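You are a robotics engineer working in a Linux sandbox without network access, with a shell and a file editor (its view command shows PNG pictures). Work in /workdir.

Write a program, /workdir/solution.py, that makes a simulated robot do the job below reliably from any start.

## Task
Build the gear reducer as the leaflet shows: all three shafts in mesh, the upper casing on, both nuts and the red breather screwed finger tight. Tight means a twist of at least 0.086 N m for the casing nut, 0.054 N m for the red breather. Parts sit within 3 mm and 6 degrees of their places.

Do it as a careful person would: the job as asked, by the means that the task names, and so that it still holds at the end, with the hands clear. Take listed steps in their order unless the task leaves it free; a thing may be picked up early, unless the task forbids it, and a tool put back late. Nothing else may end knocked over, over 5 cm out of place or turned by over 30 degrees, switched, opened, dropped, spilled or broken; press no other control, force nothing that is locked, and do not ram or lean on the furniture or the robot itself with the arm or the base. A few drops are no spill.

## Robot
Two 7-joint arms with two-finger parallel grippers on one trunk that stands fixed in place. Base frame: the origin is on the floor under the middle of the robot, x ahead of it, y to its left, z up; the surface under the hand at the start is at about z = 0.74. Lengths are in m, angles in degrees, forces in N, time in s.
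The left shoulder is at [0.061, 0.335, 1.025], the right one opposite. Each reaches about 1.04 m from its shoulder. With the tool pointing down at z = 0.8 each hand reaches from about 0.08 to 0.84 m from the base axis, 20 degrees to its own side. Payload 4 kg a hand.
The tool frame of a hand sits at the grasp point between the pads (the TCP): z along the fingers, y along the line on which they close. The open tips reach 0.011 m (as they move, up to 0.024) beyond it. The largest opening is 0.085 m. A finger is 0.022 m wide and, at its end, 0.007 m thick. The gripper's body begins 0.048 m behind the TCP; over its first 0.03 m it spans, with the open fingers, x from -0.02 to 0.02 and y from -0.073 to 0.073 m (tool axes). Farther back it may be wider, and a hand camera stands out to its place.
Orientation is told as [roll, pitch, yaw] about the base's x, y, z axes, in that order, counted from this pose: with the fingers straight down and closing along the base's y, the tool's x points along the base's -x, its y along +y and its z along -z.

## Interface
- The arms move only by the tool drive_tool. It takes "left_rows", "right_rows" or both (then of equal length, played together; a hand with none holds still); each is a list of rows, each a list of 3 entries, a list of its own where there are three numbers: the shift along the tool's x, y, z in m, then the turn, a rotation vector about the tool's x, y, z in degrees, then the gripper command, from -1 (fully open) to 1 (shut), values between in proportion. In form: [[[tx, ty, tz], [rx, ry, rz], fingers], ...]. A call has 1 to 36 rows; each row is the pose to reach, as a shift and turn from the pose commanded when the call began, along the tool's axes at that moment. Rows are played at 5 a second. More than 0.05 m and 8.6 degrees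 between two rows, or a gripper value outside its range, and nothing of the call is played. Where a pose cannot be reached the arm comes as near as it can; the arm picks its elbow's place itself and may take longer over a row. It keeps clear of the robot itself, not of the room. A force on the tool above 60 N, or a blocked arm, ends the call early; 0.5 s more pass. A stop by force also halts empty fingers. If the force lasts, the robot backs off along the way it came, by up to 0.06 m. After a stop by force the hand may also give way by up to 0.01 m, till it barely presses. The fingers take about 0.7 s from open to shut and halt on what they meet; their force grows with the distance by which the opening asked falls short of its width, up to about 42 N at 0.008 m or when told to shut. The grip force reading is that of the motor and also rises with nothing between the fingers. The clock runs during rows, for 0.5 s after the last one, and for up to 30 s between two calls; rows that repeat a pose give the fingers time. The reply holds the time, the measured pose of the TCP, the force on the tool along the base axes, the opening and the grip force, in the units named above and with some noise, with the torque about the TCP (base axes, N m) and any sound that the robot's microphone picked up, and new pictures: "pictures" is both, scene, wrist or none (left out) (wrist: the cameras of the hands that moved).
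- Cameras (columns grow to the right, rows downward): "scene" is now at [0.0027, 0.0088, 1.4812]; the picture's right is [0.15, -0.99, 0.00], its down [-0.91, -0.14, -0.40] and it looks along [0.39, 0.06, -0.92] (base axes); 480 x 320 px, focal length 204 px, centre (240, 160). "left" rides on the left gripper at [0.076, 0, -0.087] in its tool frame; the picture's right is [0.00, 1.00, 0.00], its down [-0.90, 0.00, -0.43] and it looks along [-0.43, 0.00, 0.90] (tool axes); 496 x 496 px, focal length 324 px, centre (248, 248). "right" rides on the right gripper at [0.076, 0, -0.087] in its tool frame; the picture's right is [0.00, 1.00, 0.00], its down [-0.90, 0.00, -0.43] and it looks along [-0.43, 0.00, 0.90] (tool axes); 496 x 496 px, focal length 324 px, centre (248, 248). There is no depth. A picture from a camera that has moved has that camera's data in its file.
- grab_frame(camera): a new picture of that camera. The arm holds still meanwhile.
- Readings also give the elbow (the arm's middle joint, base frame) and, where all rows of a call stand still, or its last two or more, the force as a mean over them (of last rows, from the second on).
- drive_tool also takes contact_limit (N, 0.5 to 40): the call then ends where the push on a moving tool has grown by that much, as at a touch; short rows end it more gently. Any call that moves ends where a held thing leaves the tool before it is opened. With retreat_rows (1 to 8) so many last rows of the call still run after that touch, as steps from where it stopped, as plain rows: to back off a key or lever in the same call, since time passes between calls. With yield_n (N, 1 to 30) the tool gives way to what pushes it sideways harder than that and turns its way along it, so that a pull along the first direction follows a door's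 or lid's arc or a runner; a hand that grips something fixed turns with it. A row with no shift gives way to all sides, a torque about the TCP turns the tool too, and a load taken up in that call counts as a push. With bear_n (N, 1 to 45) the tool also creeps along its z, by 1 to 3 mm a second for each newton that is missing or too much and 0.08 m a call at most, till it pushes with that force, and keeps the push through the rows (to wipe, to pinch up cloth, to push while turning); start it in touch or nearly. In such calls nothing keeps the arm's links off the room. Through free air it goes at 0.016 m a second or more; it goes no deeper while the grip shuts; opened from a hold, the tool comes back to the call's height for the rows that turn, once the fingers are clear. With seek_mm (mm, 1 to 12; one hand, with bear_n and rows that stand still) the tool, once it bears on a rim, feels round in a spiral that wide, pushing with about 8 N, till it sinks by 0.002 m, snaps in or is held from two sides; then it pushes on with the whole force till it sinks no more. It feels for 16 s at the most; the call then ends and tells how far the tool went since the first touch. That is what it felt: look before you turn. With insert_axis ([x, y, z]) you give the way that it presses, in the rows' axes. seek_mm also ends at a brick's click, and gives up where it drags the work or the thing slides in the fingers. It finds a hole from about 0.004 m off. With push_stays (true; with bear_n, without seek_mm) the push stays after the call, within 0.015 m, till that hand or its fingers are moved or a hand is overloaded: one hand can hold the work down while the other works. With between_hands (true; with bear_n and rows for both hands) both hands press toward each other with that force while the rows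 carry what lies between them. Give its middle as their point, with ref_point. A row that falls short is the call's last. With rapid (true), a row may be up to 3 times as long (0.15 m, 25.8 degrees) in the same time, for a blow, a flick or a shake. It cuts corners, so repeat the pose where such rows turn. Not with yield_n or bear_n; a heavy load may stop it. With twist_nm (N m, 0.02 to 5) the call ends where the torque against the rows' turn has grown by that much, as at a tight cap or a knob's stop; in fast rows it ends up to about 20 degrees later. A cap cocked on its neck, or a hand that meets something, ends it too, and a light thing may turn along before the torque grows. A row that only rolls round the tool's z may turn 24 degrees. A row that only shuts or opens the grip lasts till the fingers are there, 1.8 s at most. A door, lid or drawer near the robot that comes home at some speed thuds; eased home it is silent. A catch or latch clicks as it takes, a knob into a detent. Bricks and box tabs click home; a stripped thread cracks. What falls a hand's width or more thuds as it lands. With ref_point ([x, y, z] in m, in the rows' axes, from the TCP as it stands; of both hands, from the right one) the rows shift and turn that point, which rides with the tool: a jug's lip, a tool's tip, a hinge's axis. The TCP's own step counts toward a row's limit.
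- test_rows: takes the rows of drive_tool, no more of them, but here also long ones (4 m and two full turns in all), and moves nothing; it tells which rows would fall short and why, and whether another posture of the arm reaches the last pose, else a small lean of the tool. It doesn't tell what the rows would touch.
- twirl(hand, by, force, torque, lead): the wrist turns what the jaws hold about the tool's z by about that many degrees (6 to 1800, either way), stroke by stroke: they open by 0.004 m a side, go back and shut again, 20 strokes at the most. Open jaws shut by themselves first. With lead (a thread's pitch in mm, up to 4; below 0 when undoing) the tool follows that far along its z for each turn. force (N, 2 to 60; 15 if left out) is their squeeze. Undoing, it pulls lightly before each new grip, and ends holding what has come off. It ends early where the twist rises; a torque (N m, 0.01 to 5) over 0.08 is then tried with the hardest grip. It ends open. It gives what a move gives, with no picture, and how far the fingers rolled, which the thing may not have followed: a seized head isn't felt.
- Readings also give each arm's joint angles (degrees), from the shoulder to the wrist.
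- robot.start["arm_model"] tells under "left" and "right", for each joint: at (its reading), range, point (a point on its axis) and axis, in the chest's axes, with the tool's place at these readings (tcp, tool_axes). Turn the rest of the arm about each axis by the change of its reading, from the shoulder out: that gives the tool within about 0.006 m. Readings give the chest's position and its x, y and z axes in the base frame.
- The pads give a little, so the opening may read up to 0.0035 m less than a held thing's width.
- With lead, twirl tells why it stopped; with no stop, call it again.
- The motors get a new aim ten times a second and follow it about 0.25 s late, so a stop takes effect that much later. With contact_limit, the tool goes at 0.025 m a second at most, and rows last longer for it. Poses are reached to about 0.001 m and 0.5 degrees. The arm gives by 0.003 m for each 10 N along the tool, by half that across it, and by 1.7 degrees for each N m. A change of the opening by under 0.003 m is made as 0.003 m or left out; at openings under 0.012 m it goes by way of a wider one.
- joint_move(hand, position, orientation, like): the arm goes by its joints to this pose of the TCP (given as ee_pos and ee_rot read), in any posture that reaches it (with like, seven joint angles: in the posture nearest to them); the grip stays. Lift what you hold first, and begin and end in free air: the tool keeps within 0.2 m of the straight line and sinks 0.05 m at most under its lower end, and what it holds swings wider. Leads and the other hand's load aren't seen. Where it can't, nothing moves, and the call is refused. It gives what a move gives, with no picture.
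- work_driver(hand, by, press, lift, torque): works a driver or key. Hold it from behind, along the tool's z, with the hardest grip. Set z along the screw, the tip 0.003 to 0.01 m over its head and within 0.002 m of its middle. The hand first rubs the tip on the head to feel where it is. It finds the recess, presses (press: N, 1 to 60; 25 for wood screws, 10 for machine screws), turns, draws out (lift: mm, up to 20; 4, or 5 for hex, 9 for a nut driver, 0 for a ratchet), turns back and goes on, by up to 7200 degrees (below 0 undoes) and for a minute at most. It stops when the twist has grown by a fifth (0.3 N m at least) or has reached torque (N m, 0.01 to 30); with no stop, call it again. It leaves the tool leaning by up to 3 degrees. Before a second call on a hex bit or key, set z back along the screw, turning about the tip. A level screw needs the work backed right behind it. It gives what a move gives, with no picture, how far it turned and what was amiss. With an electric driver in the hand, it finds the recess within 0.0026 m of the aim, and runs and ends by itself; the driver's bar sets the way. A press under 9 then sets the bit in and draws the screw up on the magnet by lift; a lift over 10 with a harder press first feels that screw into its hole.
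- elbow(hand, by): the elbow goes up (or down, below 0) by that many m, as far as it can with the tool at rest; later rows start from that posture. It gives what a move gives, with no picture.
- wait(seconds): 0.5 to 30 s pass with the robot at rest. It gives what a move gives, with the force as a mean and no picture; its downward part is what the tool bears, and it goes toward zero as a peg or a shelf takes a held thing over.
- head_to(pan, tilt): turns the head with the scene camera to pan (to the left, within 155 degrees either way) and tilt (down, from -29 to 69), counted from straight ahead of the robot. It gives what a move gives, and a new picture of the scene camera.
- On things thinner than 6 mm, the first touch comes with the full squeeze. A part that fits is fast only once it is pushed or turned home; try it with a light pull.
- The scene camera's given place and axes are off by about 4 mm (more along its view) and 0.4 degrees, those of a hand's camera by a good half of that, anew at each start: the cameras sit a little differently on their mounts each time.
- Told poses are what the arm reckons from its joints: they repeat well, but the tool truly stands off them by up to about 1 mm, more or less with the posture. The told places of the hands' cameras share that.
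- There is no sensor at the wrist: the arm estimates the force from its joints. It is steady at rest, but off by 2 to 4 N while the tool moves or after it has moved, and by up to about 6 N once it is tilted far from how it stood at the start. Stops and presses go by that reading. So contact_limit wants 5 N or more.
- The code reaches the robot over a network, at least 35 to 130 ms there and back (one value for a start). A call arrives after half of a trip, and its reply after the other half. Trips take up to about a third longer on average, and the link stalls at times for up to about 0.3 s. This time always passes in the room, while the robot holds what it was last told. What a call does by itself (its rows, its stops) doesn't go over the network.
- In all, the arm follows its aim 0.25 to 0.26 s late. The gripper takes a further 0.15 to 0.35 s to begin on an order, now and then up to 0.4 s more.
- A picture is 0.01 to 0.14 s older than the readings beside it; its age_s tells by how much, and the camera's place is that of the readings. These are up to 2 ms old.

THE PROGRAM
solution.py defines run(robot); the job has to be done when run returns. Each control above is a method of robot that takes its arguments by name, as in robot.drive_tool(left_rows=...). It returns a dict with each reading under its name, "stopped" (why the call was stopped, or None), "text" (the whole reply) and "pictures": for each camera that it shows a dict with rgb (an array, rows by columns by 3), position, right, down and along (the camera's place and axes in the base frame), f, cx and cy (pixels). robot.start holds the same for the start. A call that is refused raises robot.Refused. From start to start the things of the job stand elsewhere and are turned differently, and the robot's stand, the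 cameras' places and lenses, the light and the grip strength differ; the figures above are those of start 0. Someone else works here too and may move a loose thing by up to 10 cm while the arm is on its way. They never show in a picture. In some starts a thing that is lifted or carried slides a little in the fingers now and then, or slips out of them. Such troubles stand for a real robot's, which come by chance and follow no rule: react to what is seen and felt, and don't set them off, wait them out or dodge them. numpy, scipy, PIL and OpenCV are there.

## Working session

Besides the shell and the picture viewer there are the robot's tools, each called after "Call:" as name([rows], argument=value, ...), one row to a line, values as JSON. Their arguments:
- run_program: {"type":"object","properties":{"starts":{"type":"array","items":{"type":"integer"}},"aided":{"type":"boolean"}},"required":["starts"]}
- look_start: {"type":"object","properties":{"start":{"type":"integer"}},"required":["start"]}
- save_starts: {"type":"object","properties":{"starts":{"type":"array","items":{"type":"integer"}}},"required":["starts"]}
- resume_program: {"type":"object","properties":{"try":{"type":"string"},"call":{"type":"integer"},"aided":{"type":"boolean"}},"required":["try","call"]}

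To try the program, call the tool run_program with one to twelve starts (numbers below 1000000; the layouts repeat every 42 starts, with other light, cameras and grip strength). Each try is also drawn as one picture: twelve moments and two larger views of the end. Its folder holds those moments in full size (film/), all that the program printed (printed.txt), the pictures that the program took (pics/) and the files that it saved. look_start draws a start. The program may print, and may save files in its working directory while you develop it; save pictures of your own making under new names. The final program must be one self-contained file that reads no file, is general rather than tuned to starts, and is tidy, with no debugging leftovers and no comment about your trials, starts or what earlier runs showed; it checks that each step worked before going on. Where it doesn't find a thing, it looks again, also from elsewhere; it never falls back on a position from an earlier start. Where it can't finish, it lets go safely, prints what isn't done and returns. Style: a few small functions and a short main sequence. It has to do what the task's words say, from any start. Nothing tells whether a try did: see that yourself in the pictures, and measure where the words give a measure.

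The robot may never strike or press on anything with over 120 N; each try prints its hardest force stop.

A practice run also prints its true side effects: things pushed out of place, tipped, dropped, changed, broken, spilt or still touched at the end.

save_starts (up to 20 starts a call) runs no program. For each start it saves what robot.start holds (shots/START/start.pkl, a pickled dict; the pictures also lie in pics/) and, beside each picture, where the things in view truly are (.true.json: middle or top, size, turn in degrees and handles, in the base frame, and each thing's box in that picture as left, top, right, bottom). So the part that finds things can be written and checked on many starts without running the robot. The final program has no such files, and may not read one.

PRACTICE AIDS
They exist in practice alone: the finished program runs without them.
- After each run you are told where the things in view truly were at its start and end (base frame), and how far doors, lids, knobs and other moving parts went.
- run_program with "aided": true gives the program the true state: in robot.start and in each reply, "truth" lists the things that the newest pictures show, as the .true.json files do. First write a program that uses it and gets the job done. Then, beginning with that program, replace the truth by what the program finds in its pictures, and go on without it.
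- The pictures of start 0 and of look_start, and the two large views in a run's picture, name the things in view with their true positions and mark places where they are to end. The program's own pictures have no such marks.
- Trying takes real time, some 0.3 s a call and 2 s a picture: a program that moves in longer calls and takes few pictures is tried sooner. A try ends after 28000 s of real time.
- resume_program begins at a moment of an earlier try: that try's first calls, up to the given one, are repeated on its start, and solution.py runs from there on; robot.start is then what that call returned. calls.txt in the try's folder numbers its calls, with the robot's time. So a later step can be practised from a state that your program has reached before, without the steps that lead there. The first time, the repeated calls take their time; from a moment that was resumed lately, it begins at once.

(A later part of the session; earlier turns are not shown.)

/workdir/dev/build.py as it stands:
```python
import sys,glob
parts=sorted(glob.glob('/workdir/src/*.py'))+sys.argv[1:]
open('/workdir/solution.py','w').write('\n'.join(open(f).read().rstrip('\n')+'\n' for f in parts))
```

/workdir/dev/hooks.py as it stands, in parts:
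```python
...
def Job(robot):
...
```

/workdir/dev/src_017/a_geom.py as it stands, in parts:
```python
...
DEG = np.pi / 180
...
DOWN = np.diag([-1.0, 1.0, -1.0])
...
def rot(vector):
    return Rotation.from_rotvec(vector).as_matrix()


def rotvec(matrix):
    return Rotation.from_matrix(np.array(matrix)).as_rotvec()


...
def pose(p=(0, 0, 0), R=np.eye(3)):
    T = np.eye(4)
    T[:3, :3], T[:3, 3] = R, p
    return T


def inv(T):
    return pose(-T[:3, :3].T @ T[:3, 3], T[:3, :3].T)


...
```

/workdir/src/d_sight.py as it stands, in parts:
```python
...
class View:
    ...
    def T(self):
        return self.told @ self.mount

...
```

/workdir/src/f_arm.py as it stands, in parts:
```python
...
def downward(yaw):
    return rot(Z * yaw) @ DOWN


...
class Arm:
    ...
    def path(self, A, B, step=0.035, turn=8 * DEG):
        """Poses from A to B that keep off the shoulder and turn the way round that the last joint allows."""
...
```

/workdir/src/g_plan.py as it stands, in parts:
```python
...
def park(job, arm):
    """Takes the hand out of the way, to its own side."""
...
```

```bash
cd /workdir && ls runs; python3 dev/s.py 018; cat dev/ev.sh dev/l.sh dev/vm.py dev/g1.py dev/reg.py dev/lib.py dev/s.py
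```

```text
002_start1
004_start0
005_start0
006_start0
007_start20
007_start3
007_start7
008_start0
009_start0
010_start0
011_start0
012_start0
012_start1
012_start2
012_start3
012_start4
012_start5
012_start6
012_start7
012_start8
012_start9
013_start10
013_start11
013_start12
013_start13
013_start14
013_start15
013_start16
013_start17
013_start18
013_start19
014_start20
014_start21
014_start22
014_start23
014_start24
014_start25
014_start26
014_start27
014_start28
014_start29
015_start0
016_start1
016_start12
016_start25
016_start28
016_start3
016_start6
017_start11
017_start13
017_start19
017_start2
017_start3
017_start4
017_start5
017_start8
018_start42
018_start44
018_start46
018_start47
018_start49
018_start51
== 018_start42
1 lower casing@0:
2 output shaft@66: | short 0.3 | seated [-0.3, -0.6, 0.1]
3 countershaft@91: | short 0.3 | seated [-0.0, -0.2, -0.2] | seated [-0.3, 0.5, 0.7]
4 pinion shaft@113: | short -0.0 | seated [0.4, 0.3, -0.2] | seated [-0.0, -0.2, 0.7] | seated [-0.2, 0.2, 0.0]
5 upper casing@138: | carry FAILED dropped on purpose | MISHAP dropped on purpose @152
6 upper casing@152: | short 0.4 | seated [0.3, 0.1, 0.0]
7 casing nut@218: | carry FAILED dropped on purpose | MISHAP dropped on purpose @234
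8 casing nut@234: | touch 0.7 | pull 5.9 | seated [0.2, 0.1, -0.2]
9 casing nut@323: | carry FAILED dropped on purpose | MISHAP dropped on purpose @343
10 casing nut@343: | touch -2.4 | pull 6.0 | seated [0.1, 0.0, -0.0]
11 red breather@427: | short -0.1 | carry FAILED dropped on purpose | MISHAP dropped on purpose @467
12 red breather@467: | plan red breather none | relay FAILED no way was found to take the red breather | MISHAP no way was found to take the red breather @515
13 red breather@515: | MISHAP the right arm: it fell short @563 | GIVEN UP red breather
== 018_start44
1 lower casing@0:
2 output shaft@65: | short 0.2 | seated [-0.0, 0.0, 0.5]
3 countershaft@88: | carry FAILED dropped on purpose | MISHAP dropped on purpose @104
4 countershaft@104: | seated [0.1, 0.1, -0.1] | seated [-0.2, -0.3, -0.5]
5 pinion shaft@190: | carry FAILED dropped on purpose | MISHAP dropped on purpose @206
6 pinion shaft@206: | short -0.1 | seated [0.3, 0.0, -0.2] | seated [-0.2, -0.3, -0.7] | seated [-0.1, -0.1, 0.4]
7 upper casing@273: | carry FAILED dropped on purpose | MISHAP dropped on purpose @289
8 upper casing@289: | short 0.1 | seated [0.1, -0.8, 0.1]
9 casing nut@352: | carry FAILED dropped on purpose | MISHAP dropped on purpose @366
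10 casing nut@366: | touch -0.8 | pull 6.0 | seated [-0.1, -0.0, 0.0]
11 casing nut@449: | carry FAILED dropped on purpose | MISHAP dropped on purpose @463
12 casing nut@463: | touch -0.4 | pull 6.0 | seated [-0.4, 0.5, 0.1]
13 red breather@545: | short 0.8 | carry FAILED dropped on purpose | MISHAP dropped on purpose @587
14 red breather@587: | MISHAP the red breather is not where it was @640
15 red breather@640: | carry FAILED the left arm: it fell short | MISHAP the left arm: it fell short @703 | GIVEN UP red breather
== 018_start46
1 lower casing@0:
2 output shaft@66: | short -0.0 | seated [0.2, -0.6, 0.1]
3 countershaft@89: | carry FAILED the left arm: stopped in row 12 (left hand): the held thing left the tool | MISHAP the left arm: stopped in row 12 (left hand): the held thing left the tool @104
4 countershaft@104: | carry FAILED the left arm: stopped in row 18 (left hand): the held thing left the tool | MISHAP the left arm: stopped in row 18 (left hand): the held thing left the tool @200
5 countershaft@200: | plan countershaft none | relay FAILED the countershaft has shifted in the fingers | MISHAP the countershaft has shifted in the fingers @293 | GIVEN UP countershaft
6 pinion shaft@293: | MISHAP the pinion shaft has shifted in the fingers @393
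7 pinion shaft@393: | short 0.0 | seated [0.3, -0.3, 0.2] | seated [-84.4, 23.7, 71.5] | MISHAP the countershaft is not in its seat @463 | GIVEN UP countershaft
8 pinion shaft@463: | seated [-0.2, 0.6, 0.2] | seated [-84.4, 23.7, 71.6] | MISHAP the countershaft is not in its seat @507 | GIVEN UP countershaft | GIVEN UP pinion shaft
9 upper casing@507: | short 0.3 | seated [0.7, -0.2, -0.4]
10 casing nut@571: | carry FAILED dropped on purpose | MISHAP dropped on purpose @587
11 casing nut@587: | touch -1.4 | pull 6.0 | seated [-0.0, 0.2, -0.3]
12 casing nut@671: | carry FAILED dropped on purpose | MISHAP dropped on purpose @684
13 casing nut@684: | touch -0.6 | pull 6.0 | seated [0.2, 0.3, -0.8]
14 red breather@770: | short 1.1 | carry FAILED dropped on purpose | MISHAP dropped on purpose @812
15 red breather@812: | carry FAILED the right arm: stopped in row 11 (right hand): the held thing left the tool | MISHAP the right arm: stopped in row 11 (right hand): the held thing left the tool @874
16 red breather@874: | short 2.2 | touch -1.8 | pull 6.0 | seated [0.2, 0.1, 0.6]
== 018_start47
1 lower casing@0:
2 output shaft@66: | short 0.5 | seated [-0.1, 0.2, -0.6]
3 countershaft@90: | carry FAILED dropped on purpose | MISHAP dropped on purpose @107
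4 countershaft@107: | seated [-0.0, -0.0, -0.0] | seated [0.1, -0.4, -0.6]
5 pinion shaft@192: | carry FAILED dropped on purpose | MISHAP dropped on purpose @209
6 pinion shaft@209: | short 0.0 | seated [0.3, -0.0, -0.2] | seated [-0.1, -0.1, -0.7] | seated [-0.3, 0.3, 0.1]
7 upper casing@276: | carry FAILED dropped on purpose | MISHAP dropped on purpose @293
8 upper casing@293: | plan upper casing none | relay FAILED no way was found to take the upper casing | MISHAP no way was found to take the upper casing @339
9 upper casing@339: | plan upper casing none | relay FAILED no way was found to take the upper casing | MISHAP no way was found to take the upper casing @383 | GIVEN UP upper casing
10 casing nut@383: | plan casing nut none | relay FAILED no way was found to take the casing nut | MISHAP no way was found to take the casing nut @431
11 casing nut@431: | plan casing nut none | relay FAILED no way was found to take the casing nut | MISHAP no way was found to take the casing nut @479
12 casing nut@479: | plan casing nut none | relay FAILED no way was found to take the casing nut | MISHAP no way was found to take the casing nut @527 | GIVEN UP casing nut
13 casing nut@527: | plan casing nut none | relay FAILED no way was found to take the casing nut | MISHAP no way was found to take the casing nut @570
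14 casing nut@570: | plan casing nut none | relay FAILED no way was found to take the casing nut | MISHAP no way was found to take the casing nut @612
15 casing nut@612: | plan casing nut none | relay FAILED no way was found to take the casing nut | MISHAP no way was found to take the casing nut @654 | GIVEN UP casing nut
16 red breather@654: | short 4.4 | short 4.9 | short 4.8 | short 4.9 | MISHAP the red breather would not go down into its place @730
17 red breather@730: | short 1.8 | plan red breather none | relay FAILED no way was found to take the red breather | MISHAP no way was found to take the red breather @801
18 red breather@801: | MISHAP the left arm: it fell short @823 | GIVEN UP red breather
== 018_start49
1 lower casing@0: | MISHAP the lower casing was not found @40
2 lower casing@40: | MISHAP the lower casing was not found @81
3 lower casing@81:
4 output shaft@148: | short 0.3 | seated [-0.2, -0.4, -0.4]
5 countershaft@172: | carry FAILED dropped on purpose | MISHAP dropped on purpose @187
6 countershaft@187: | MISHAP the countershaft is not where it was @234
7 countershaft@234: | short 0.2 | seated [-0.1, 0.0, -0.6] | seated [-0.4, -0.4, 0.2]
8 pinion shaft@336: | carry FAILED dropped on purpose | MISHAP dropped on purpose @353
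9 pinion shaft@353: | MISHAP the pinion shaft was not found @434
10 pinion shaft@434: | MISHAP the fingers missed the pinion shaft @525 | GIVEN UP pinion shaft
11 upper casing@525: | plan upper casing none | relay FAILED no way was found to take the upper casing | MISHAP no way was found to take the upper casing @569
12 upper casing@569: | plan upper casing none | relay FAILED no way was found to take the upper casing | MISHAP no way was found to take the upper casing @611
13 upper casing@611: | plan upper casing none | relay FAILED no way was found to take the upper casing | MISHAP no way was found to take the upper casing @653 | GIVEN UP upper casing
14 casing nut@653: | MISHAP the casing nut is not where it was @700
15 casing nut@700: | touch -4.0 | pull 3.7 | MISHAP the casing nut does not get tight @788
16 casing nut@788: | plan casing nut none | MISHAP the casing nut is out of reach @835 | GIVEN UP casing nut
17 casing nut@835: | touch -3.4 | pull 4.1 | MISHAP the casing nut does not get tight @925
18 casing nut@925: | touch -4.0 | pull 4.7 | MISHAP the casing nut does not get tight @1013
19 casing nut@1013: | MISHAP the upper casing is not where it was @1069 | GIVEN UP casing nut
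20 red breather@1069: | MISHAP the left arm: it fell short @1130
21 red breather@1130: | short 1.5 | touch 0.3 | pull 4.8 | MISHAP the red breather does not get tight @1243
22 red breather@1243: | plan red breather none | relay red breather [8.1s] | short 0.6 | touch 0.5 | pull 4.2 | MISHAP the red breather does not get tight @1376 | GIVEN UP red breather
== 018_start51
1 lower casing@0:
2 output shaft@66: | short 0.2 | seated [0.1, -0.4, -0.6]
3 countershaft@89: | short 0.0 | seated [-0.1, 0.3, -0.5] | seated [-0.1, -0.1, 0.5]
4 pinion shaft@115: | short 0.2 | seated [0.1, 0.5, -0.6] | seated [-0.2, -0.5, 0.2] | seated [-0.0, -0.3, -0.3]
5 upper casing@138: | carry FAILED dropped on purpose | MISHAP dropped on purpose @155
6 upper casing@155: | MISHAP the upper casing is not where it was @197
7 upper casing@197: | MISHAP the upper casing is not where it was @238 | GIVEN UP upper casing
8 casing nut@238: | plan casing nut none | relay FAILED no way was found to take the casing nut | MISHAP no way was found to take the casing nut @283
9 casing nut@283: | plan casing nut none | relay FAILED no way was found to take the casing nut | MISHAP no way was found to take the casing nut @327
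10 casing nut@327: | carry FAILED the right arm: it fell short | MISHAP the right arm: it fell short @384 | GIVEN UP casing nut
11 casing nut@384: | MISHAP the right arm: it fell short @391
12 casing nut@391: | MISHAP the right arm: it fell short @397
13 casing nut@397: | plan casing nut none | relay FAILED no way was found to take the casing nut | MISHAP no way was found to take the casing nut @439 | GIVEN UP casing nut
14 red breather@439: | short 1.6 | plan red breather none | relay FAILED no way was found to take the red breather | MISHAP no way was found to take the red breather @504
15 red breather@504: | plan red breather none | relay FAILED no way was found to take the red breather | MISHAP no way was found to take the red breather @588
16 red breather@588: | plan red breather none | relay FAILED no way was found to take the red breather | MISHAP no way was found to take the red breather @670 | GIVEN UP red breather
#!/bin/bash
# dev/ev.sh RUN : events
awk '!/^#/{c=$1} /^# view/{if(!a)a=$3;b=$3;next} /^# (STEP|DROP|MISHAP|GIVEN|likeness|RSS|relay|seated|plan .* none|find )/{if(a)printf "   [v%s-%s]\n",a,b;a="";print c,$0}' runs/$1/log.txt | sed -E 's/ x\[[^]]*\]//; s/# //' | cut -c1-${2:-150} | awk '/STEP 2 /{p=1} p'
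#!/bin/bash
# dev/l.sh RUN from to : log lines of calls
awk -v a=$2 -v b=$3 '!/^#/{c=$1} c>=a && c<=b' runs/$1/log.txt | grep -v '^# view' | sed -E 's/ M\[[^]]*\]//; s/pictures=wrist/pic/; s/contact_limit/cl/' | cut -c1-${4:-200}
import sys,glob,pickle,cv2,numpy as np
run=glob.glob('/workdir/runs/'+sys.argv[1]+'*')[0];cols=int(sys.argv[2]);sc=float(sys.argv[3]);crop=None;ims=[]
for a in sys.argv[4:]:
    if a.startswith('c'): crop=list(map(int,a[1:].split(',')));continue
    lo,hi=(a.split('-')*2)[:2] if '-' not in a else a.split('-')
    for n in range(int(lo),int(hi)+1):
        try: im=pickle.load(open(f'{run}/v{n:03d}.pkl','rb'))['pic']['rgb'][:,:,::-1].copy()
        except FileNotFoundError: continue
        if crop: im=im[crop[1]:crop[3],crop[0]:crop[2]]
        im=cv2.resize(im,None,fx=sc,fy=sc,interpolation=cv2.INTER_CUBIC if sc>1 else cv2.INTER_AREA)
        cv2.putText(im,str(n),(3,16),0,0.6,(0,255,255),2);ims.append(im)
h=max(i.shape[0] for i in ims);w=max(i.shape[1] for i in ims)
ims=[cv2.copyMakeBorder(i,0,h-i.shape[0],0,w-i.shape[1],0) for i in ims]
while len(ims)%cols: ims.append(ims[0]*0)
cv2.imwrite('/workdir/dev/m.png',np.vstack([np.hstack(ims[i:i+cols]) for i in range(0,len(ims),cols)]))
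import sys
exec(open('/workdir/dev/lib.py').read())
def setup(run,state,lo,hi):
    d=f'/workdir/runs/{run}'
    st=pickle.load(open(d+f'/state{state}.pkl','rb'))
    V=[load(run,n) for n in range(lo,hi+1)]
    class R: start=st['start']
    job=Job(R)
    for p,(T,f) in zip([job.leaflet,job.lower,*job.loose],st['parts']): p.T,p.fitted=T,f
    return job,V
def _p(T): return f"{np.round(T[:3,3]*1e3)} z{np.round(T[:3,2],2)}"
if __name__=='__main__':
    job,V=setup(sys.argv[1],*map(int,sys.argv[2:5]))
    for name in sys.argv[5:]:
        part=eval('job.'+name); t=time.time()
        G=tumbled_guesses(part,V,job.obstacles(part),job.lower.T[:3,3])
        print(name,_p(part.T),f'{time.time()-t:.0f}s')
        for fill,T in G[:10]:
            near=clearest(V,part.shape,T,job.obstacles(part))
            if not near: print(f'{fill:.3f}',_p(T),'hidden'); continue
            U,s=refine(part.shape,T,near,FREE,(6,4,3,2,1.5,1),job.obstacles(part))
            print(f'{fill:.3f}',_p(T),'->',_p(U),np.round(s,2))
import sys
exec(open('/workdir/dev/lib.py').read())
L=[]
def note(*a): L.append(a)
for run in sys.argv[1:]:
    d=f'/workdir/runs/{run}'
    st=pickle.load(open(d+'/state1.pkl','rb'))
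    V=[load(run,n) for n in range(1,19)]
    for v in V: v.mount=st['arms'][v.d['side']=='right'][0]
    class R: start=st['start']
    job=Job(R); job.leaflet.T,job.lower.T=st['parts'][0][0],st['parts'][1][0]
    t=time.time(); L.clear(); take_stock(job,V); out=[]
    for p,(T,f),l in zip(job.loose,st['parts'][2:],L):
        if p.T is None: out.append(p.name+f' NONE {l[2]}'); continue
        ref=[U for q,(U,_) in zip(job.loose,st['parts'][2:]) if q.shape is p.shape and U is not None]
        if p.shape is NUT: ref=[pose(t['centre']) for v in V for t in v.d['truth'] or [] if 'nut' in t['name']]
        U=min(ref,key=lambda U:gap(U,p.T)[0])
        a=norm(swing(U[:3,2],p.T[:3,2]))/DEG
        out.append(f"{p.name.split()[0]} {gap(U,p.T)[0]*1e3:.0f}mm {min(a,180-a) if p.shape is NUT else a:.0f}d {l[2][0]}")
    print(run,f'{time.time()-t:.0f}s',' | '.join(out),flush=True)
import glob,pickle,json,time
for _f in sorted(glob.glob('/workdir/src/*.py')): exec(compile(open(_f).read(),_f,'exec'))
def draw(v,items,sc=3,pad=12,size=None,gamma=1):
    U=[]
    for sh,T in items:
        i=v.edges_of(sh,T,[it for it in items if it[1] is not T]);U.append(v.pixels(place(T,sh.points[i])))
    U=np.vstack(U) if U else np.zeros((0,2))
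    if len(U) and pad is not None: lo=np.maximum(U.min(0)-pad,0).astype(int);hi=np.minimum(U.max(0)+pad,v.size).astype(int)
    else: lo=np.zeros(2,int);hi=v.size
    if size: sc=size/max(hi-lo)
    im=cv2.resize(v.rgb[lo[1]:hi[1],lo[0]:hi[0],::-1],None,fx=sc,fy=sc,interpolation=cv2.INTER_CUBIC)
    if gamma!=1: im=(255*(im/255.)**gamma).astype(np.uint8)
    for u in ((U-lo+0.5)*sc-0.5): cv2.circle(im,tuple((u*8).astype(int)),6,(255,0,255),-1,cv2.LINE_AA,3)
    return im
def tile(ims,cols,out='dev/m.png'):
    h=max(i.shape[0] for i in ims);w=max(i.shape[1] for i in ims)
    ims=[cv2.copyMakeBorder(i,0,h-i.shape[0],0,w-i.shape[1],0) for i in ims]
    while len(ims)%cols: ims.append(ims[0]*0)
    cv2.imwrite(out,np.vstack([np.hstack(ims[i:i+cols]) for i in range(0,len(ims),cols)]))
class Fake:
    def __init__(s,n): s.start=pickle.load(open(f'/workdir/shots/{n}/start.pkl','rb'))
def load(run,n):
    d=pickle.load(open(glob.glob(f'/workdir/runs/{run}')[0]+f'/v{n:03d}.pkl','rb'))
    v=View(d['pic'],d['tool']@d['lens'],d['mount'],[(hand_shape(round(d['w']*1e3)),d['tool'])]);v.d=d;v.n=n;return v
import sys,glob,re
# summary of runs: python3 dev/s.py 016 [pattern]
pat=sys.argv[2] if len(sys.argv)>2 else r'MISHAP|GIVEN|relay|seated|short|pull|touch|FAILED|plan .* none'
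for d in sorted(glob.glob(f'/workdir/runs/{sys.argv[1]}*')):
    print('==',d.split('/')[-1])
    line=''
    for l in open(d+'/log.txt'):
        if not l.startswith('#'): call=l.split()[0]; continue
        l=l[2:].strip()
        if l.startswith('STEP'):
            if line: print(line)
            line=f'{l[5:]}@{call}:'
        elif re.search(pat,l):
            l=re.sub(r'(-?\d+\.\d)\d+',r'\1',l)
            if l.startswith('seated'): l=l.split(' z')[0]
            line+=' | '+l[:90]+(f' @{call}' if 'MISHAP' in l else '')
    print(line)
```

```bash
cd /workdir && dev/l.sh 018_start42 552 563 260; echo; dev/l.sh 018_start44 692 703 260; echo; dev/l.sh 018_start47 815 823 260; echo;  dev/l.sh 018_start49 1124 1130 260; echo; dev/l.sh 018_start51 378 397 260
```

```text
552 1588.9 r D 9 p[438.7 -561.6 950.3] r[-0.2 25.1 -135.0] F[1.0 1.2 0.7] w85.1 g0.0 q[-57.0 25.0 -11.0 100.0 -24.0 59.0 105.0]   
553 1589.7 r D 1 pic p[438.7 -561.5 950.3] r[-0.2 25.1 -135.1] F[1.3 1.2 0.7] w85.1 g0.0 q[-57.0 25.0 -11.0 100.0 -24.0 59.0 105.0]   
554 1592.1 r D 9 p[618.7 -561.1 950.6] r[0.3 25.0 -134.8] F[0.6 0.0 1.6] w85.1 g0.0 q[-40.0 41.0 -10.0 71.0 -20.0 64.0 86.0]   
555 1592.9 r D 1 pic p[618.5 -561.0 950.7] r[0.4 25.0 -134.8] F[0.7 -0.1 1.5] w85.1 g0.0 q[-40.0 41.0 -10.0 71.0 -20.0 64.0 86.0]   
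# still shaft rest 0.57
# still plug block 0.73
# still red breather 0.6
556 1599.1 r D 22 p[527.6 -371.0 913.4] r[-19.7 -18.9 70.6] F[1.4 0.8 0.8] w85.1 g0.0 q[-2.0 20.0 17.0 119.0 -50.0 31.0 -54.0]   
557 1603.8 r D 21 p[436.7 -180.5 875.8] r[31.4 3.7 -89.2] F[1.9 0.5 -0.6] w84.7 g0.0 q[66.0 21.0 44.0 140.0 -146.0 6.0 -152.0]   
558 1605.6 r D 14 p[414.3 -132.8 866.6] r[24.8 22.1 -125.2] F[1.1 1.5 2.4] w85.1 g0.0 q[82.0 26.0 49.0 139.0 -174.0 4.0 -176.0]   right hand out of reach approached as far as the arm can: row 6 (row 6: joint 5 7 at its end (1 is at the shoulder); short by 0.00
559 1606.5 r elbow hand=right by=0.2 p[414.3 -133.0 866.5] r[24.9 22.0 -125.1] F[0.9 1.3 2.1] w85.1 g0.1 q[82.0 26.0 49.0 139.0 -174.0 4.0 -176.0]   
560 1607.5 r D 10 p[413.6 -132.1 865.9] r[24.7 22.3 -125.1] F[0.4 2.5 2.8] w85.1 g0.1 q[82.0 26.0 49.0 139.0 -174.0 4.0 -176.0]   right hand out of reach approached as far as the arm can: row 2 (row 2: joint 5 7 at its end (1 is at the shoulder); short by 0.00
561 1608.3 r elbow hand=right by=0.2 p[413.5 -132.1 865.8] r[24.8 22.3 -125.0] F[0.4 2.3 2.7] w85.1 g0.0 q[82.0 26.0 49.0 139.0 -174.0 4.0 -176.0]   
562 1609.5 r D 11 p[413.9 -133.4 866.0] r[24.7 22.3 -124.9] F[2.0 0.7 0.7] w85.1 g0.1 q[81.0 26.0 49.0 139.0 -174.0 5.0 -176.0]   right hand out of reach approached as far as the arm can: row 3 (row 3: joint 5 7 at its end (1 is at the shoulder); short by 0.00
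563 1610.4 r elbow hand=right by=0.2 p[413.9 -133.3 866.0] r[24.7 22.3 -124.9] F[2.1 0.5 0.8] w85.1 g0.1 q[81.0 26.0 49.0 139.0 -174.0 5.0 -176.0]   
# MISHAP the right arm: it fell short
# ENDED 13 call 563 cpu 3
# GIVEN UP red breather

692 1881.6 l elbow hand=left by=0.2 p[299.6 39.5 805.2] r[0.1 36.7 -8.0] F[-0.9 -1.0 0.2] w84.9 g0.0 q[27.0 52.0 -17.0 89.0 -6.0 72.0 150.0]   
693 1882.4 l D 1 pic p[299.6 39.5 805.2] r[0.1 36.7 -8.0] F[-1.0 -1.1 0.1] w84.9 g0.0 q[27.0 52.0 -17.0 89.0 -6.0 72.0 150.0]   
# reach_for BREATHER v[248] [247.7, 46.5, 749.5] z[0.989, -0.146, 0.011] x[-0.062, -0.482, -0.874] moved [-0.1, -0.1, -0.2] [-0.1, -0.2, -0.5] s[0.6]
694 1884.2 l D 3 p[299.6 39.5 805.2] r[0.1 36.7 -8.0] F[-0.8 -1.1 0.2] w31.3 g0.0 q[27.0 52.0 -17.0 89.0 -6.0 72.0 150.0]   
695 1885.1 l D 2 p[284.6 41.1 784.5] r[0.1 36.8 -8.0] F[0.0 -0.6 0.2] w31.3 g0.1 q[28.0 53.0 -16.0 92.0 -7.0 68.0 151.0]   
696 1887.1 l D 7 cl=10 p[272.1 41.9 769.1] r[0.1 36.7 -8.0] F[-0.5 -1.2 2.0] w31.3 g0.0 q[28.0 54.0 -17.0 94.0 -7.0 64.0 151.0]   
697 1888.8 l D 3 p[272.7 42.4 768.3] r[0.1 36.7 -8.5] F[-0.8 -1.5 1.9] w20.1 g33.6 q[28.0 54.0 -17.0 94.0 -6.0 65.0 151.0]   
698 1890.0 l D 3 p[272.4 42.2 782.4] r[0.1 36.7 -8.5] F[-1.7 -1.2 -0.3] w20.1 g33.7 q[28.0 53.0 -17.0 94.0 -6.0 66.0 150.0]   
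699 1890.7 l D 1 pic p[272.4 42.3 782.1] r[0.1 36.7 -8.5] F[-1.8 -1.1 -0.3] w20.1 g34.0 q[28.0 53.0 -17.0 94.0 -6.0 66.0 150.0]   
# check_load BREATHER v[249] [247.6, 46.1, 763.1] z[0.988, -0.154, 0.023] x[-0.055, -0.488, -0.871] moved [0.2, -0.3, -0.2] [-0.4, -0.7, -0.4] s[0.65]
700 1897.7 l D 26 p[369.0 -339.8 809.0] r[-1.3 -45.4 -14.5] F[0.2 3.3 -0.5] w20.1 g33.6 q[95.0 64.0 31.0 68.0 24.0 35.0 92.0]   left hand out of reach approached as far as the arm can: row 23 (row 23: the arm would meet the robot's body; short by 0.016 m and 3
701 1899.3 l elbow hand=left by=0.2 p[369.5 -339.7 809.3] r[-1.4 -45.3 -14.4] F[0.8 2.8 -2.4] w20.1 g33.5 q[88.0 62.0 16.0 67.0 44.0 40.0 80.0]   
702 1900.3 l D 5 p[369.1 -343.6 807.9] r[-1.1 -45.9 -15.1] F[0.0 2.5 -1.6] w20.1 g33.8 q[88.0 63.0 16.0 67.0 45.0 40.0 80.0]   left hand out of reach approached as far as the arm can: row 2 (row 2: the arm would meet the other arm; short by 0.012 m and 3.0 deg
703 1901.5 l D 6 p[369.6 -343.0 808.7] r[-0.7 -45.9 -15.1] F[0.0 2.5 -1.8] w20.1 g33.9 q[88.0 63.0 16.0 66.0 45.0 41.0 80.0]   left hand out of reach approached as far as the arm can: row 3 (row 3: the arm would meet the other arm; short by 0.013 m and 3.0 deg
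# carry FAILED the left arm: it fell short
# MISHAP the left arm: it fell short
# ENDED 15 call 703 cpu 22
# GIVEN UP red breather

815 1811.6 l D 1 pic p[439.2 350.3 948.9] r[0.4 25.1 134.9] F[0.9 0.7 1.3] w85.2 g0.0 q[-156.0 -19.0 -117.0 120.0 -51.0 59.0 112.0]   
816 1814.5 l D 11 p[280.1 359.6 949.0] r[0.0 25.0 90.0] F[2.3 0.6 0.3] w85.2 g0.1 q[-164.0 -13.0 -114.0 126.0 -29.0 72.0 156.0]   
817 1815.3 l D 1 pic p[280.2 359.6 948.9] r[0.1 25.0 90.1] F[2.4 0.6 0.3] w85.2 g0.0 q[-164.0 -13.0 -114.0 126.0 -29.0 72.0 156.0]   
818 1817.4 l D 12 p[270.0 460.8 949.3] r[-0.3 22.9 112.7] F[1.3 0.8 1.4] w85.2 g0.1 q[-175.0 -35.0 -86.0 122.0 -41.0 89.0 175.0]   left hand out of reach approached as far as the arm can: row 6 (row 6: joint 1 7 at its end (1 is at the shoulder); short by 0.01
819 1818.4 l elbow hand=left by=0.2 p[270.0 460.8 949.3] r[-0.3 23.0 112.6] F[0.9 1.4 1.6] w85.2 g0.0 q[-175.0 -33.0 -88.0 122.0 -40.0 87.0 174.0]   
820 1819.2 l D 7 p[269.7 462.6 949.5] r[0.2 22.7 113.3] F[1.9 0.4 1.5] w85.2 g0.0 q[-175.0 -35.0 -86.0 122.0 -41.0 89.0 175.0]   left hand out of reach approached as far as the arm can: row 1 (row 1: joint 1 7 at its end (1 is at the shoulder); short by 0.009 
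821 1820.3 l elbow hand=left by=0.2 p[269.8 462.6 949.5] r[0.2 22.8 113.3] F[1.7 -0.3 1.7] w85.2 g0.0 q[-176.0 -32.0 -90.0 122.0 -40.0 86.0 172.0]   
822 1821.5 l D 8 p[269.6 463.2 949.8] r[-0.4 22.9 113.6] F[1.4 0.9 1.5] w85.2 g0.0 q[-176.0 -35.0 -86.0 122.0 -41.0 89.0 176.0]   left hand out of reach approached as far as the arm can: row 2 (row 2: joint 1 7 at its end (1 is at the shoulder); short by 0.008
823 1822.8 l elbow hand=left by=0.2 p[269.5 463.5 949.9] r[-0.4 22.9 113.6] F[1.5 0.7 1.4] w85.2 g0.1 q[-176.0 -34.0 -87.0 122.0 -41.0 88.0 174.0]   
# MISHAP the left arm: it fell short
# ENDED 18 call 823 cpu 1
# GIVEN UP red breather

1124 2348.9 l D 24 p[368.5 144.1 909.5] r[25.3 8.5 -111.0] F[0.8 4.0 1.9] w85.2 g0.1 q[68.0 8.0 25.0 136.0 42.0 20.0 -149.0]   
1125 2351.3 l D 19 p[317.9 2.3 883.4] r[31.3 -16.8 -67.9] F[0.1 3.4 2.6] w85.2 g0.0 q[121.0 37.0 65.0 128.0 -8.0 17.0 -176.0]   left hand out of reach approached as far as the arm can: row 8 (row 8: the arm would meet the robot's body; short by 0.016 m and 5.0
1126 2352.2 l elbow hand=left by=0.2 p[318.0 2.7 883.4] r[31.2 -16.8 -67.9] F[0.2 3.4 2.7] w85.2 g0.1 q[121.0 37.0 65.0 128.0 -8.0 17.0 -176.0]   
1127 2353.1 l D 13 p[316.1 2.5 883.7] r[30.9 -16.7 -68.2] F[0.6 2.6 2.3] w85.2 g0.0 q[121.0 36.0 65.0 128.0 -8.0 17.0 -176.0]   left hand out of reach approached as far as the arm can: row 2 (row 2: the arm would meet the robot's body; short by 0.016 m and 5.0
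1128 2354.0 l elbow hand=left by=0.2 p[316.3 2.5 883.7] r[30.9 -16.7 -68.2] F[0.7 2.7 2.2] w85.2 g0.0 q[121.0 36.0 65.0 128.0 -8.0 17.0 -176.0]   
1129 2355.1 l D 14 p[318.1 6.7 883.9] r[31.1 -16.0 -69.1] F[0.6 3.0 1.4] w85.2 g0.0 q[121.0 37.0 66.0 128.0 -11.0 17.0 -171.0]   left hand out of reach approached as far as the arm can: row 3 (row 3: the arm would meet the robot's body; short by 0.021 m and 6.
1130 2356.0 l elbow hand=left by=0.2 p[318.1 6.8 883.8] r[31.1 -16.0 -69.1] F[0.7 2.9 1.1] w85.2 g0.1 q[121.0 37.0 66.0 128.0 -11.0 17.0 -171.0]   
# MISHAP the left arm: it fell short
# ENDED 20 call 1130 cpu 3
# STEP 21 red breather

378 862.3 r D 3 p[706.6 -236.1 768.7] r[-0.2 0.0 86.5] F[0.3 -1.3 -0.6] w17.1 g33.3 q[20.0 64.0 29.0 56.0 -29.0 66.0 -87.0]   
379 863.6 r D 3 p[707.1 -236.7 782.8] r[-0.2 0.0 86.5] F[-0.8 -1.0 -1.7] w17.1 g33.6 q[20.0 63.0 30.0 55.0 -28.0 68.0 -87.0]   
380 864.4 r D 1 pic p[707.0 -236.5 782.7] r[-0.2 0.0 86.5] F[-0.8 -1.0 -1.8] w17.1 g34.1 q[20.0 63.0 30.0 55.0 -28.0 68.0 -87.0]   
# check_load NUT v[152] [706.5, -236.2, 761.0] z[0.089, 0.068, 0.994] x[-0.836, 0.547, 0.038] moved [-0.8, 0.4, 0.0] [0.4, -0.4, 0.2] s[0.59]
381 872.2 r D 22 p[700.4 -243.2 780.1] r[-2.9 -6.1 -116.2] F[0.3 0.8 -0.9] w17.1 g33.5 q[9.0 66.0 -1.0 45.0 5.0 75.0 53.0]   
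382 874.8 r D 13 p[740.9 -199.7 797.1] r[-5.8 -5.2 -94.0] F[-0.6 -0.9 -1.1] w17.1 g33.9 q[12.0 83.0 -2.0 2.0 5.0 102.0 74.0]   right hand out of reach approached as far as the arm can: row 8 (row 8: joint 4 at its end (1 is at the shoulder); short by 0.015 m a
383 876.1 r D 7 p[741.6 -200.2 797.0] r[-5.8 -4.8 -93.4] F[-0.1 -0.6 -0.4] w17.1 g33.9 q[12.0 83.0 -1.0 2.0 4.0 102.0 75.0]   right hand out of reach approached as far as the arm can: row 2 (row 2: joint 4 at its end (1 is at the shoulder); short by 0.015 m an
384 877.6 r D 8 p[741.5 -200.2 796.9] r[-5.8 -4.7 -94.0] F[0.1 -1.0 -1.0] w17.1 g33.0 q[12.0 82.0 -1.0 3.0 4.0 101.0 74.0]   right hand out of reach approached as far as the arm can: row 3 (row 3: joint 4 at its end (1 is at the shoulder); short by 0.015 m and
# carry FAILED the right arm: it fell short
# MISHAP the right arm: it fell short
# ENDED 10 call 384 cpu 6
# GIVEN UP casing nut
# STEP 11 casing nut
385 878.7 r wait seconds=0.5 p[741.6 -200.3 797.1] r[-5.8 -4.7 -94.0] F[0.1 -0.9 -1.0] w17.1 g34.0 q[12.0 82.0 -1.0 3.0 4.0 101.0 74.0]   
386 883.1 r D 18 cl=7 p[741.9 -200.7 769.3] r[-5.8 -4.7 -94.0] F[-0.3 0.0 0.4] w17.1 g34.1 q[12.0 82.0 1.0 9.0 2.0 96.0 74.0] STOP stopped in row 18 (right hand): the force on the tool changed by as much as was asked; the commanded pose now lies on the row's l
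387 884.7 r D 4 cl=7 p[741.8 -200.6 769.2] r[-5.6 -4.8 -94.1] F[-0.1 -0.1 0.8] w17.1 g33.7 q[12.0 81.0 1.0 11.0 2.0 94.0 74.0] STOP stopped in row 4 (right hand): the force on the tool changed by as much as was asked; the commanded pose now lies on the row's l
388 886.3 r D 3 p[741.7 -200.6 769.2] r[-5.6 -4.8 -93.6] F[0.1 -0.1 0.2] w28.0 g0.1 q[12.0 81.0 1.0 12.0 2.0 94.0 74.0]   
389 889.0 r D 4 p[742.2 -197.7 805.7] r[-5.4 -4.9 -93.5] F[-0.5 0.6 -1.7] w28.3 g0.0 q[12.0 82.0 13.0 2.0 -9.0 103.0 75.0]   right hand out of reach approached as far as the arm can: row 3 (row 3: joint 4 at its end (1 is at the shoulder); short by 0.008 m and
390 890.6 r D 3 p[744.0 -198.2 806.1] r[-5.1 -4.7 -93.4] F[0.6 0.0 -1.4] w28.0 g0.1 q[13.0 82.0 20.0 2.0 -17.0 102.0 75.0]   right hand out of reach approached as far as the arm can: row 2 (row 2: joint 4 at its end (1 is at the shoulder); short by 0.008 m and
391 892.4 r D 4 p[743.6 -197.9 806.4] r[-5.1 -4.7 -94.0] F[0.8 -0.8 -1.8] w28.0 g0.1 q[13.0 82.0 22.0 2.0 -19.0 102.0 74.0]   right hand out of reach approached as far as the arm can: row 3 (row 3: joint 4 at its end (1 is at the shoulder); short by 0.008 m an
# MISHAP the right arm: it fell short
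# ENDED 11 call 391 cpu 0
# STEP 12 casing nut
392 893.5 r wait seconds=0.5 p[743.5 -198.0 806.2] r[-5.2 -4.7 -94.0] F[0.9 -0.9 -1.9] w28.0 g0.1 q[13.0 82.0 22.0 2.0 -19.0 102.0 74.0]   
393 895.4 r D 21 p[741.5 -198.2 834.3] r[-4.8 -4.6 -93.5] F[0.7 -0.2 -2.3] w28.3 g0.1 q[13.0 80.0 26.0 2.0 -23.0 104.0 75.0]   right hand out of reach approached as far as the arm can: row 2 (row 2: joint 4 at its end (1 is at the shoulder); short by 0.01 m an
394 897.0 r D 21 p[741.4 -199.2 834.0] r[-4.8 -4.7 -94.4] F[-0.5 -0.8 -2.1] w28.3 g0.0 q[13.0 80.0 30.0 2.0 -27.0 105.0 74.0]   right hand out of reach approached as far as the arm can: row 2 (row 2: joint 4 at its end (1 is at the shoulder); short by 0.01 m a
395 897.9 r elbow hand=right by=0.2 p[741.3 -199.1 833.9] r[-4.8 -4.7 -94.4] F[-0.5 -0.7 -2.1] w28.3 g0.1 q[13.0 80.0 30.0 2.0 -27.0 105.0 74.0]   
396 899.8 r D 22 p[741.2 -197.9 834.6] r[-4.9 -4.5 -93.6] F[-0.1 -1.3 -1.8] w28.3 g0.1 q[13.0 80.0 36.0 2.0 -33.0 105.0 75.0]   right hand out of reach approached as far as the arm can: row 3 (row 3: joint 4 at its end (1 is at the shoulder); short by 0.01 m a
397 900.7 r elbow hand=right by=0.2 p[741.2 -198.0 834.5] r[-4.9 -4.5 -93.6] F[-0.1 -1.2 -1.8] w28.3 g0.1 q[13.0 80.0 36.0 2.0 -33.0 105.0 75.0]   
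# MISHAP the right arm: it fell short
# ENDED 12 call 397 cpu 0
# STEP 13 casing nut
```

```bash
cd /workdir && grep -l test_rows dev/*.py; grep -rh -A3 -i "test_rows\|would fall\|fall short" runs/00[2-9]*/printed.txt runs/01[01]*/printed.txt 2>/dev/null | cut -c1-600 | head -20; grep -h "fell short\|out of reach" runs/01[2-7]*/log.txt | grep -o "row [0-9]*: [a-zA-Z0-9' ]*" | sed 's/row [0-9]*: //' | sort | uniq -c; cat runs/018_start47/printed.txt | tail -30 | cut -c1-400
```

```text
      1 joint 1 at its end 
      2 the arm would meet the robot's body
dropped on purpose
dropped on purpose
dropped on purpose
no way was found to take the upper casing
no way was found to take the upper casing
no way was found to take the casing nut
no way was found to take the casing nut
no way was found to take the casing nut
no way was found to take the casing nut
no way was found to take the casing nut
no way was found to take the casing nut
the red breather would not go down into its place
no way was found to take the red breather
the left arm: it fell short
The gear reducer is built.
```

```bash
cd /workdir && cat > dev/e8.py <<'EOF'
import time
def run(robot):
    job = Job(robot)
    for arm in job.arms: park(job, arm)
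    def test(arm, *targets):
        poses = [arm.aim]
        for t in targets: poses += arm.path(poses[-1], t, 0.1, 30 * DEG)
        steps = [inv(arm.aim) @ T for T in poses[1:]]
        rows = [[T[:3, 3].tolist(), (rotvec(T[:3, :3]) / DEG).tolist(), -1] for T in steps]
        t = time.time()
        try: r = robot.test_rows(**{arm.side + '_rows': rows})
        except robot.Refused as e: print('REFUSED', e); return
        print(len(rows), round(time.time() - t, 2), {k: v for k, v in r.items() if not k.startswith(('left_', 'right_', 'chest', 'truth'))}, flush=True)
    L, R = job.arms
    test(L, pose((0.5, 0.1, 0.85), downward(0)))
    test(L, pose((0.27, 0.04, 0.8), downward(0) @ rot(Y * 37 * DEG)), pose((0.37, -0.36, 0.8), downward(0) @ rot(Y * -45 * DEG)))
    test(L, pose((0.27, 0.04, 0.8), downward(0) @ rot(Y * -37 * DEG)), pose((0.37, -0.36, 0.8), downward(0) @ rot(Y * 45 * DEG)))
    test(L, pose((0.95, 0.0, 0.8), downward(0)), pose((0.5, 0.0, 0.8), downward(0)))
    test(R, pose((0.414, -0.133, 0.866), Rotation.from_euler('xyz', [24.8, 22.1, -125.2], degrees=True).as_matrix() @ DOWN), pose((0.4, -0.1, 0.866), Rotation.from_euler('xyz', [15, 30, -160], degrees=True).as_matrix() @ DOWN))
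    test(R, pose((0.5, -0.1, 0.85), downward(100 * DEG)), pose((0.5, -0.1, 0.85), downward(-170 * DEG)))
    print(robot.wait(seconds=0.5)['clock'])
EOF
python3 dev/build.py dev/e8.py
```

```text
(no output)
```

Call:
run_program(starts=[0], aided=true)

```text
start 0: the program ran to its end; ended at 14 s after 10 calls; force stops 0; side effects: none; picture: runs/019_start0/film.png
truly, at the start (base frame, m): output shaft middle [0.351, -0.072, 0.762], turned 177.0 degrees; countershaft middle [0.598, 0.087, 0.772], turned -88.0 degrees; pinion shaft middle [0.477, 0.337, 0.782], turned -74.0 degrees; upper casing middle [0.476, -0.258, 0.764], turned -11.0 degrees; casing nut middle [0.507, -0.432, 0.745], turned 153.0 degrees; casing nut middle [0.344, -0.405, 0.745], turned -161.0 degrees; red breather middle [0.562, -0.348, 0.75], turned -137.0 degrees; plug block middle [0.445, -0.38, 0.746], turned -90.0 degrees; shaft rest middle [0.512, 0.265, 0.758], turned -74.0 degrees; leaflet middle [0.796, 0.038, 0.873], turned -101.0 degrees
truly, at the end (base frame, m): output shaft middle [0.351, -0.072, 0.762], turned 177.0 degrees; countershaft middle [0.598, 0.087, 0.772], turned -88.0 degrees; pinion shaft middle [0.477, 0.337, 0.782], turned -74.0 degrees; upper casing middle [0.476, -0.258, 0.764], turned -11.0 degrees; red breather middle [0.562, -0.348, 0.75], turned -137.0 degrees; plug block middle [0.445, -0.38, 0.746], turned -90.0 degrees
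6 0.09 {'stopped': None, 'text': 'every row is in reach', 'every row is in reach': '', 'pictures': {}}
12 0.63 {'stopped': None, 'text': 'left hand would fall short: row 12 (row 12: the arm would meet the other arm; short by 0.041 m and 9.0 degrees; no clear posture reaches the last pose from here; it does with the tool turned by [-11.0, 0.0, -11.0] degrees about the base axes)', 'left hand would fall short': 'row 12 (row 12: the arm would meet the other arm; short by 0.041 m and 9.0 degrees; no clear posture reaches the last pose from here; it does with the tool turned by [-11.0, 0.0, -11.0] degrees about the base axes)', 'pictures': {}}
16 1.37 {'stopped': None, 'text': 'left hand would fall short: row 15, 16 (row 15: joint 4 at its end (1 is at the shoulder); short by 0.011 m and 2.0 degrees; no clear posture reaches the last pose from here)', 'left hand would fall short': 'row 15, 16 (row 15: joint 4 at its end (1 is at the shoulder); short by 0.011 m and 2.0 degrees; no clear posture reaches the last pose from here)', 'pictures': {}}
14 0.74 {'stopped': None, 'text': 'left hand would fall short: row 7, 8, 9, 10, 11, 12 (row 7: joint 4 at its end (1 is at the shoulder); short by 0.07 m and 7.0 degrees; another posture of the arm reaches the last pose)', 'left hand would fall short': 'row 7, 8, 9, 10, 11, 12 (row 7: joint 4 at its end (1 is at the shoulder); short by 0.07 m and 7.0 degrees; another posture of the arm reaches the last pose)', 'pictures': {}}
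17 1.04 {'stopped': None, 'text': 'right hand would fall short: row 7, 8 (row 7: joint 6, 7 at its end (1 is at the shoulder); short by 0.002 m and 11.0 degrees; another posture of the arm reaches the last pose)', 'right hand would fall short': 'row 7, 8 (row 7: joint 6, 7 at its end (1 is at the shoulder); short by 0.002 m and 11.0 degrees; another posture of the arm reaches the last pose)', 'pictures': {}}
10 0.09 {'stopped': None, 'text': 'every row is in reach', 'every row is in reach': '', 'pictures': {}}
13.7
```

```bash
cd /workdir; for d in runs/01[2-8]*; do [ -f $d/log.txt ] && awk -v d=${d#runs/} '/^# STEP/{p=$4" "$5} /^[0-9].*held thing left/{print d, p, $1, $4,$5,$6,$7,$8,$9}' $d/log.txt; done | cut -c1-120; echo; grep -h "side effects" -r runs/01[678]*/ 2>/dev/null | head; ls runs/018_start47 | grep -v "^v[0-9]\|^state"
```

```text
016_start1 seat_shaft ['countershaft', 233 D 5 p[578.6 -100.5 881.1] r[-0.1
016_start3 seat_shaft ['pinion 126 D 13 p[429.0 29.0 888.1] r[0.0
016_start3 screw_nut ['casing 312 D 16 p[369.2 -231.9 882.9] r[-0.4
017_start19 output shaft 79 D 23 p[459.6 84.9 810.2] r[-9.5
017_start8 red breather 303 D 23 p[520.9 -424.0 785.0] r[-0.1
017_start8 red breather 380 D 28 p[455.2 -23.6 867.2] r[0.1
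018_start46 countershaft  104 D 25 p[509.5 15.3 835.1] r[0.2
018_start46 countershaft  200 D 28 p[514.2 33.6 830.0] r[-0.4
018_start46 red breather 874 D 15 p[357.9 -365.4 806.4] r[-0.2

calls.txt
film
film.png
log.txt
pics
printed.txt
s004.pkl
solution.py
```

```bash
cd /workdir && dev/ev.sh 018_start49 130 | sed -n 1,60p; dev/l.sh 018_start49 348 353 200
```

```text
40 STEP 2 lower casing
   [v19-36]
81 likeness lower casing [0.0]
81 find lower casing None [4.1s]
81 MISHAP the lower casing was not found
81 STEP 3 lower casing
   [v37-54]
122 likeness lower casing [0.4]
122 find lower casing [478.7, 44.0, 789.6] z[-0.001, -0.003, 1.0] [3.5s]
   [v55-66]
148 likeness upper casing [0.63]
148 find upper casing [600.9, -238.4, 740.7] z[-0.001, 0.001, 1.0] [1.8s]
148 likeness shaft rest [0.51]
148 find shaft rest [393.4, 359.1, 740.5] z[0.001, -0.001, 1.0] [1.5s]
148 likeness plug block [0.75]
148 find plug block [444.8, -280.4, 752.0] z[-0.0, -0.0, 1.0] [2.4s]
148 likeness output shaft [0.42]
148 find output shaft [629.4, 30.4, 768.9] z[0.885, 0.186, 0.426] [8.6s]
148 likeness pinion shaft [0.42]
148 find pinion shaft [393.9, 437.2, 782.5] z[1.0, 0.0, 0.019] [6.0s]
148 likeness countershaft [0.42]
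148 find countershaft [619.8, 152.5, 772.8] z[0.874, 0.486, 0.002] [10.7s]
148 likeness red breather [0.45]
148 find red breather [367.2, -189.9, 750.4] z[-0.997, 0.073, 0.012] [8.9s]
148 likeness casing nut [0.54]
148 find casing nut [346.5, -76.1, 744.7] z[-0.011, 0.005, 1.0] [4.9s]
148 likeness casing nut [0.57]
148 find casing nut [329.8, 66.9, 744.8] z[-0.031, 0.029, 0.999] [5.1s]
148 STEP 4 output shaft
   [v67-73]
172 seated [-0.2, -0.4, -0.4] z[0.006, 0.008, 1.0]
172 STEP 5 countershaft
   [v74-77]
185 DROP countershaft [-7.6, 40.4, 50.6] z[0.006, 1.0, 0.002]
187 MISHAP dropped on purpose
187 STEP 6 countershaft
   [v78-95]
229 likeness countershaft [0.22, 0.0]
229 find countershaft [768.7, 41.1, 771.2] z[-0.457, 0.881, -0.123] [23.7s]
   [v96-97]
234 MISHAP the countershaft is not where it was
234 STEP 7 countershaft
   [v98-115]
274 likeness shaft rest [0.0]
274 find shaft rest None [1.8s]
274 likeness countershaft [0.37, 0.0]
274 find countershaft [765.6, 43.3, 766.7] z[0.229, -0.802, 0.552] [25.4s]
   [v116-133]
312 likeness shaft rest [0.0]
312 find shaft rest None [2.3s]
   [v134-140]
336 seated [-0.1, 0.0, -0.6] z[0.002, 0.01, 1.0]
336 seated [-0.4, -0.4, 0.2] z[-0.001, -0.005, 1.0]
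336 STEP 8 pinion shaft
   [v141-144]
351 DROP pinion shaft [-52.6, -0.7, 44.8] z[-0.001, 1.0, -0.0]
353 MISHAP dropped on purpose
353 STEP 9 pinion shaft
   [v145-162]
396 likeness shaft rest [0.55]
348 774.7 l D 3 p[392.1 437.0 807.6] r[0.8 -0.2 -90.1] F[2.7 1.7 0.3] w56.1 g40.4 q[-1.0 29.0 24.0 125.0 -24.0 30.0 -47.0]   
349 776.1 l D 4 p[392.3 436.9 821.9] r[0.8 -0.2 -90.1] F[3.3 -0.1 -3.2] w56.1 g40.5 q[1.0 27.0 25.0 124.0 -22.0 32.0 -49.0]   
350 776.8 l D 1 pic p[392.2 436.9 821.8] r[0.7 -0.2 -90.1] F[3.3 -0.2 -3.2] w56.1 g40.2 q[1.0 27.0 25.0 124.0 -22.0 32.0 -49.0]   
# check_load PINION v[144] [391.9, 436.2, 796.1] z[1.0, 0.002, 0.012] x[0.009, 0.493, -0.87] moved [-1.1, -0.1, -0.0] [0.1, 0.2, 0.3] s[0.59]
351 787.5 l D 28 p[480.1 95.0 864.4] r[0.0 0.0 -90.1] F[1.7 0.1 -0.2] w56.1 g38.6 q[48.0 36.0 29.0 96.0 -21.0 54.0 -101.0]   
# DROP pinion shaft [-52.6, -0.7, 44.8] z[-0.001, 1.0, -0.0] x[-0.496, -0.001, -0.868]
352 789.0 l D 3 p[480.1 95.1 864.4] r[0.0 0.1 -90.1] F[1.4 0.3 -0.4] w63.9 g0.0 q[48.0 36.0 29.0 96.0 -21.0 54.0 -101.0]   
353 791.0 l D 3 p[480.1 95.1 864.3] r[0.0 0.1 -90.1] F[1.4 0.2 -0.4] w0.0 g33.3 q[48.0 36.0 29.0 96.0 -21.0 54.0 -101.0]   heard: thud thud thud
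# carry FAILED dropped on purpose
# MISHAP dropped on purpose
# ENDED 8 call 353 cpu 5
# STEP 9 pinion shaft
```

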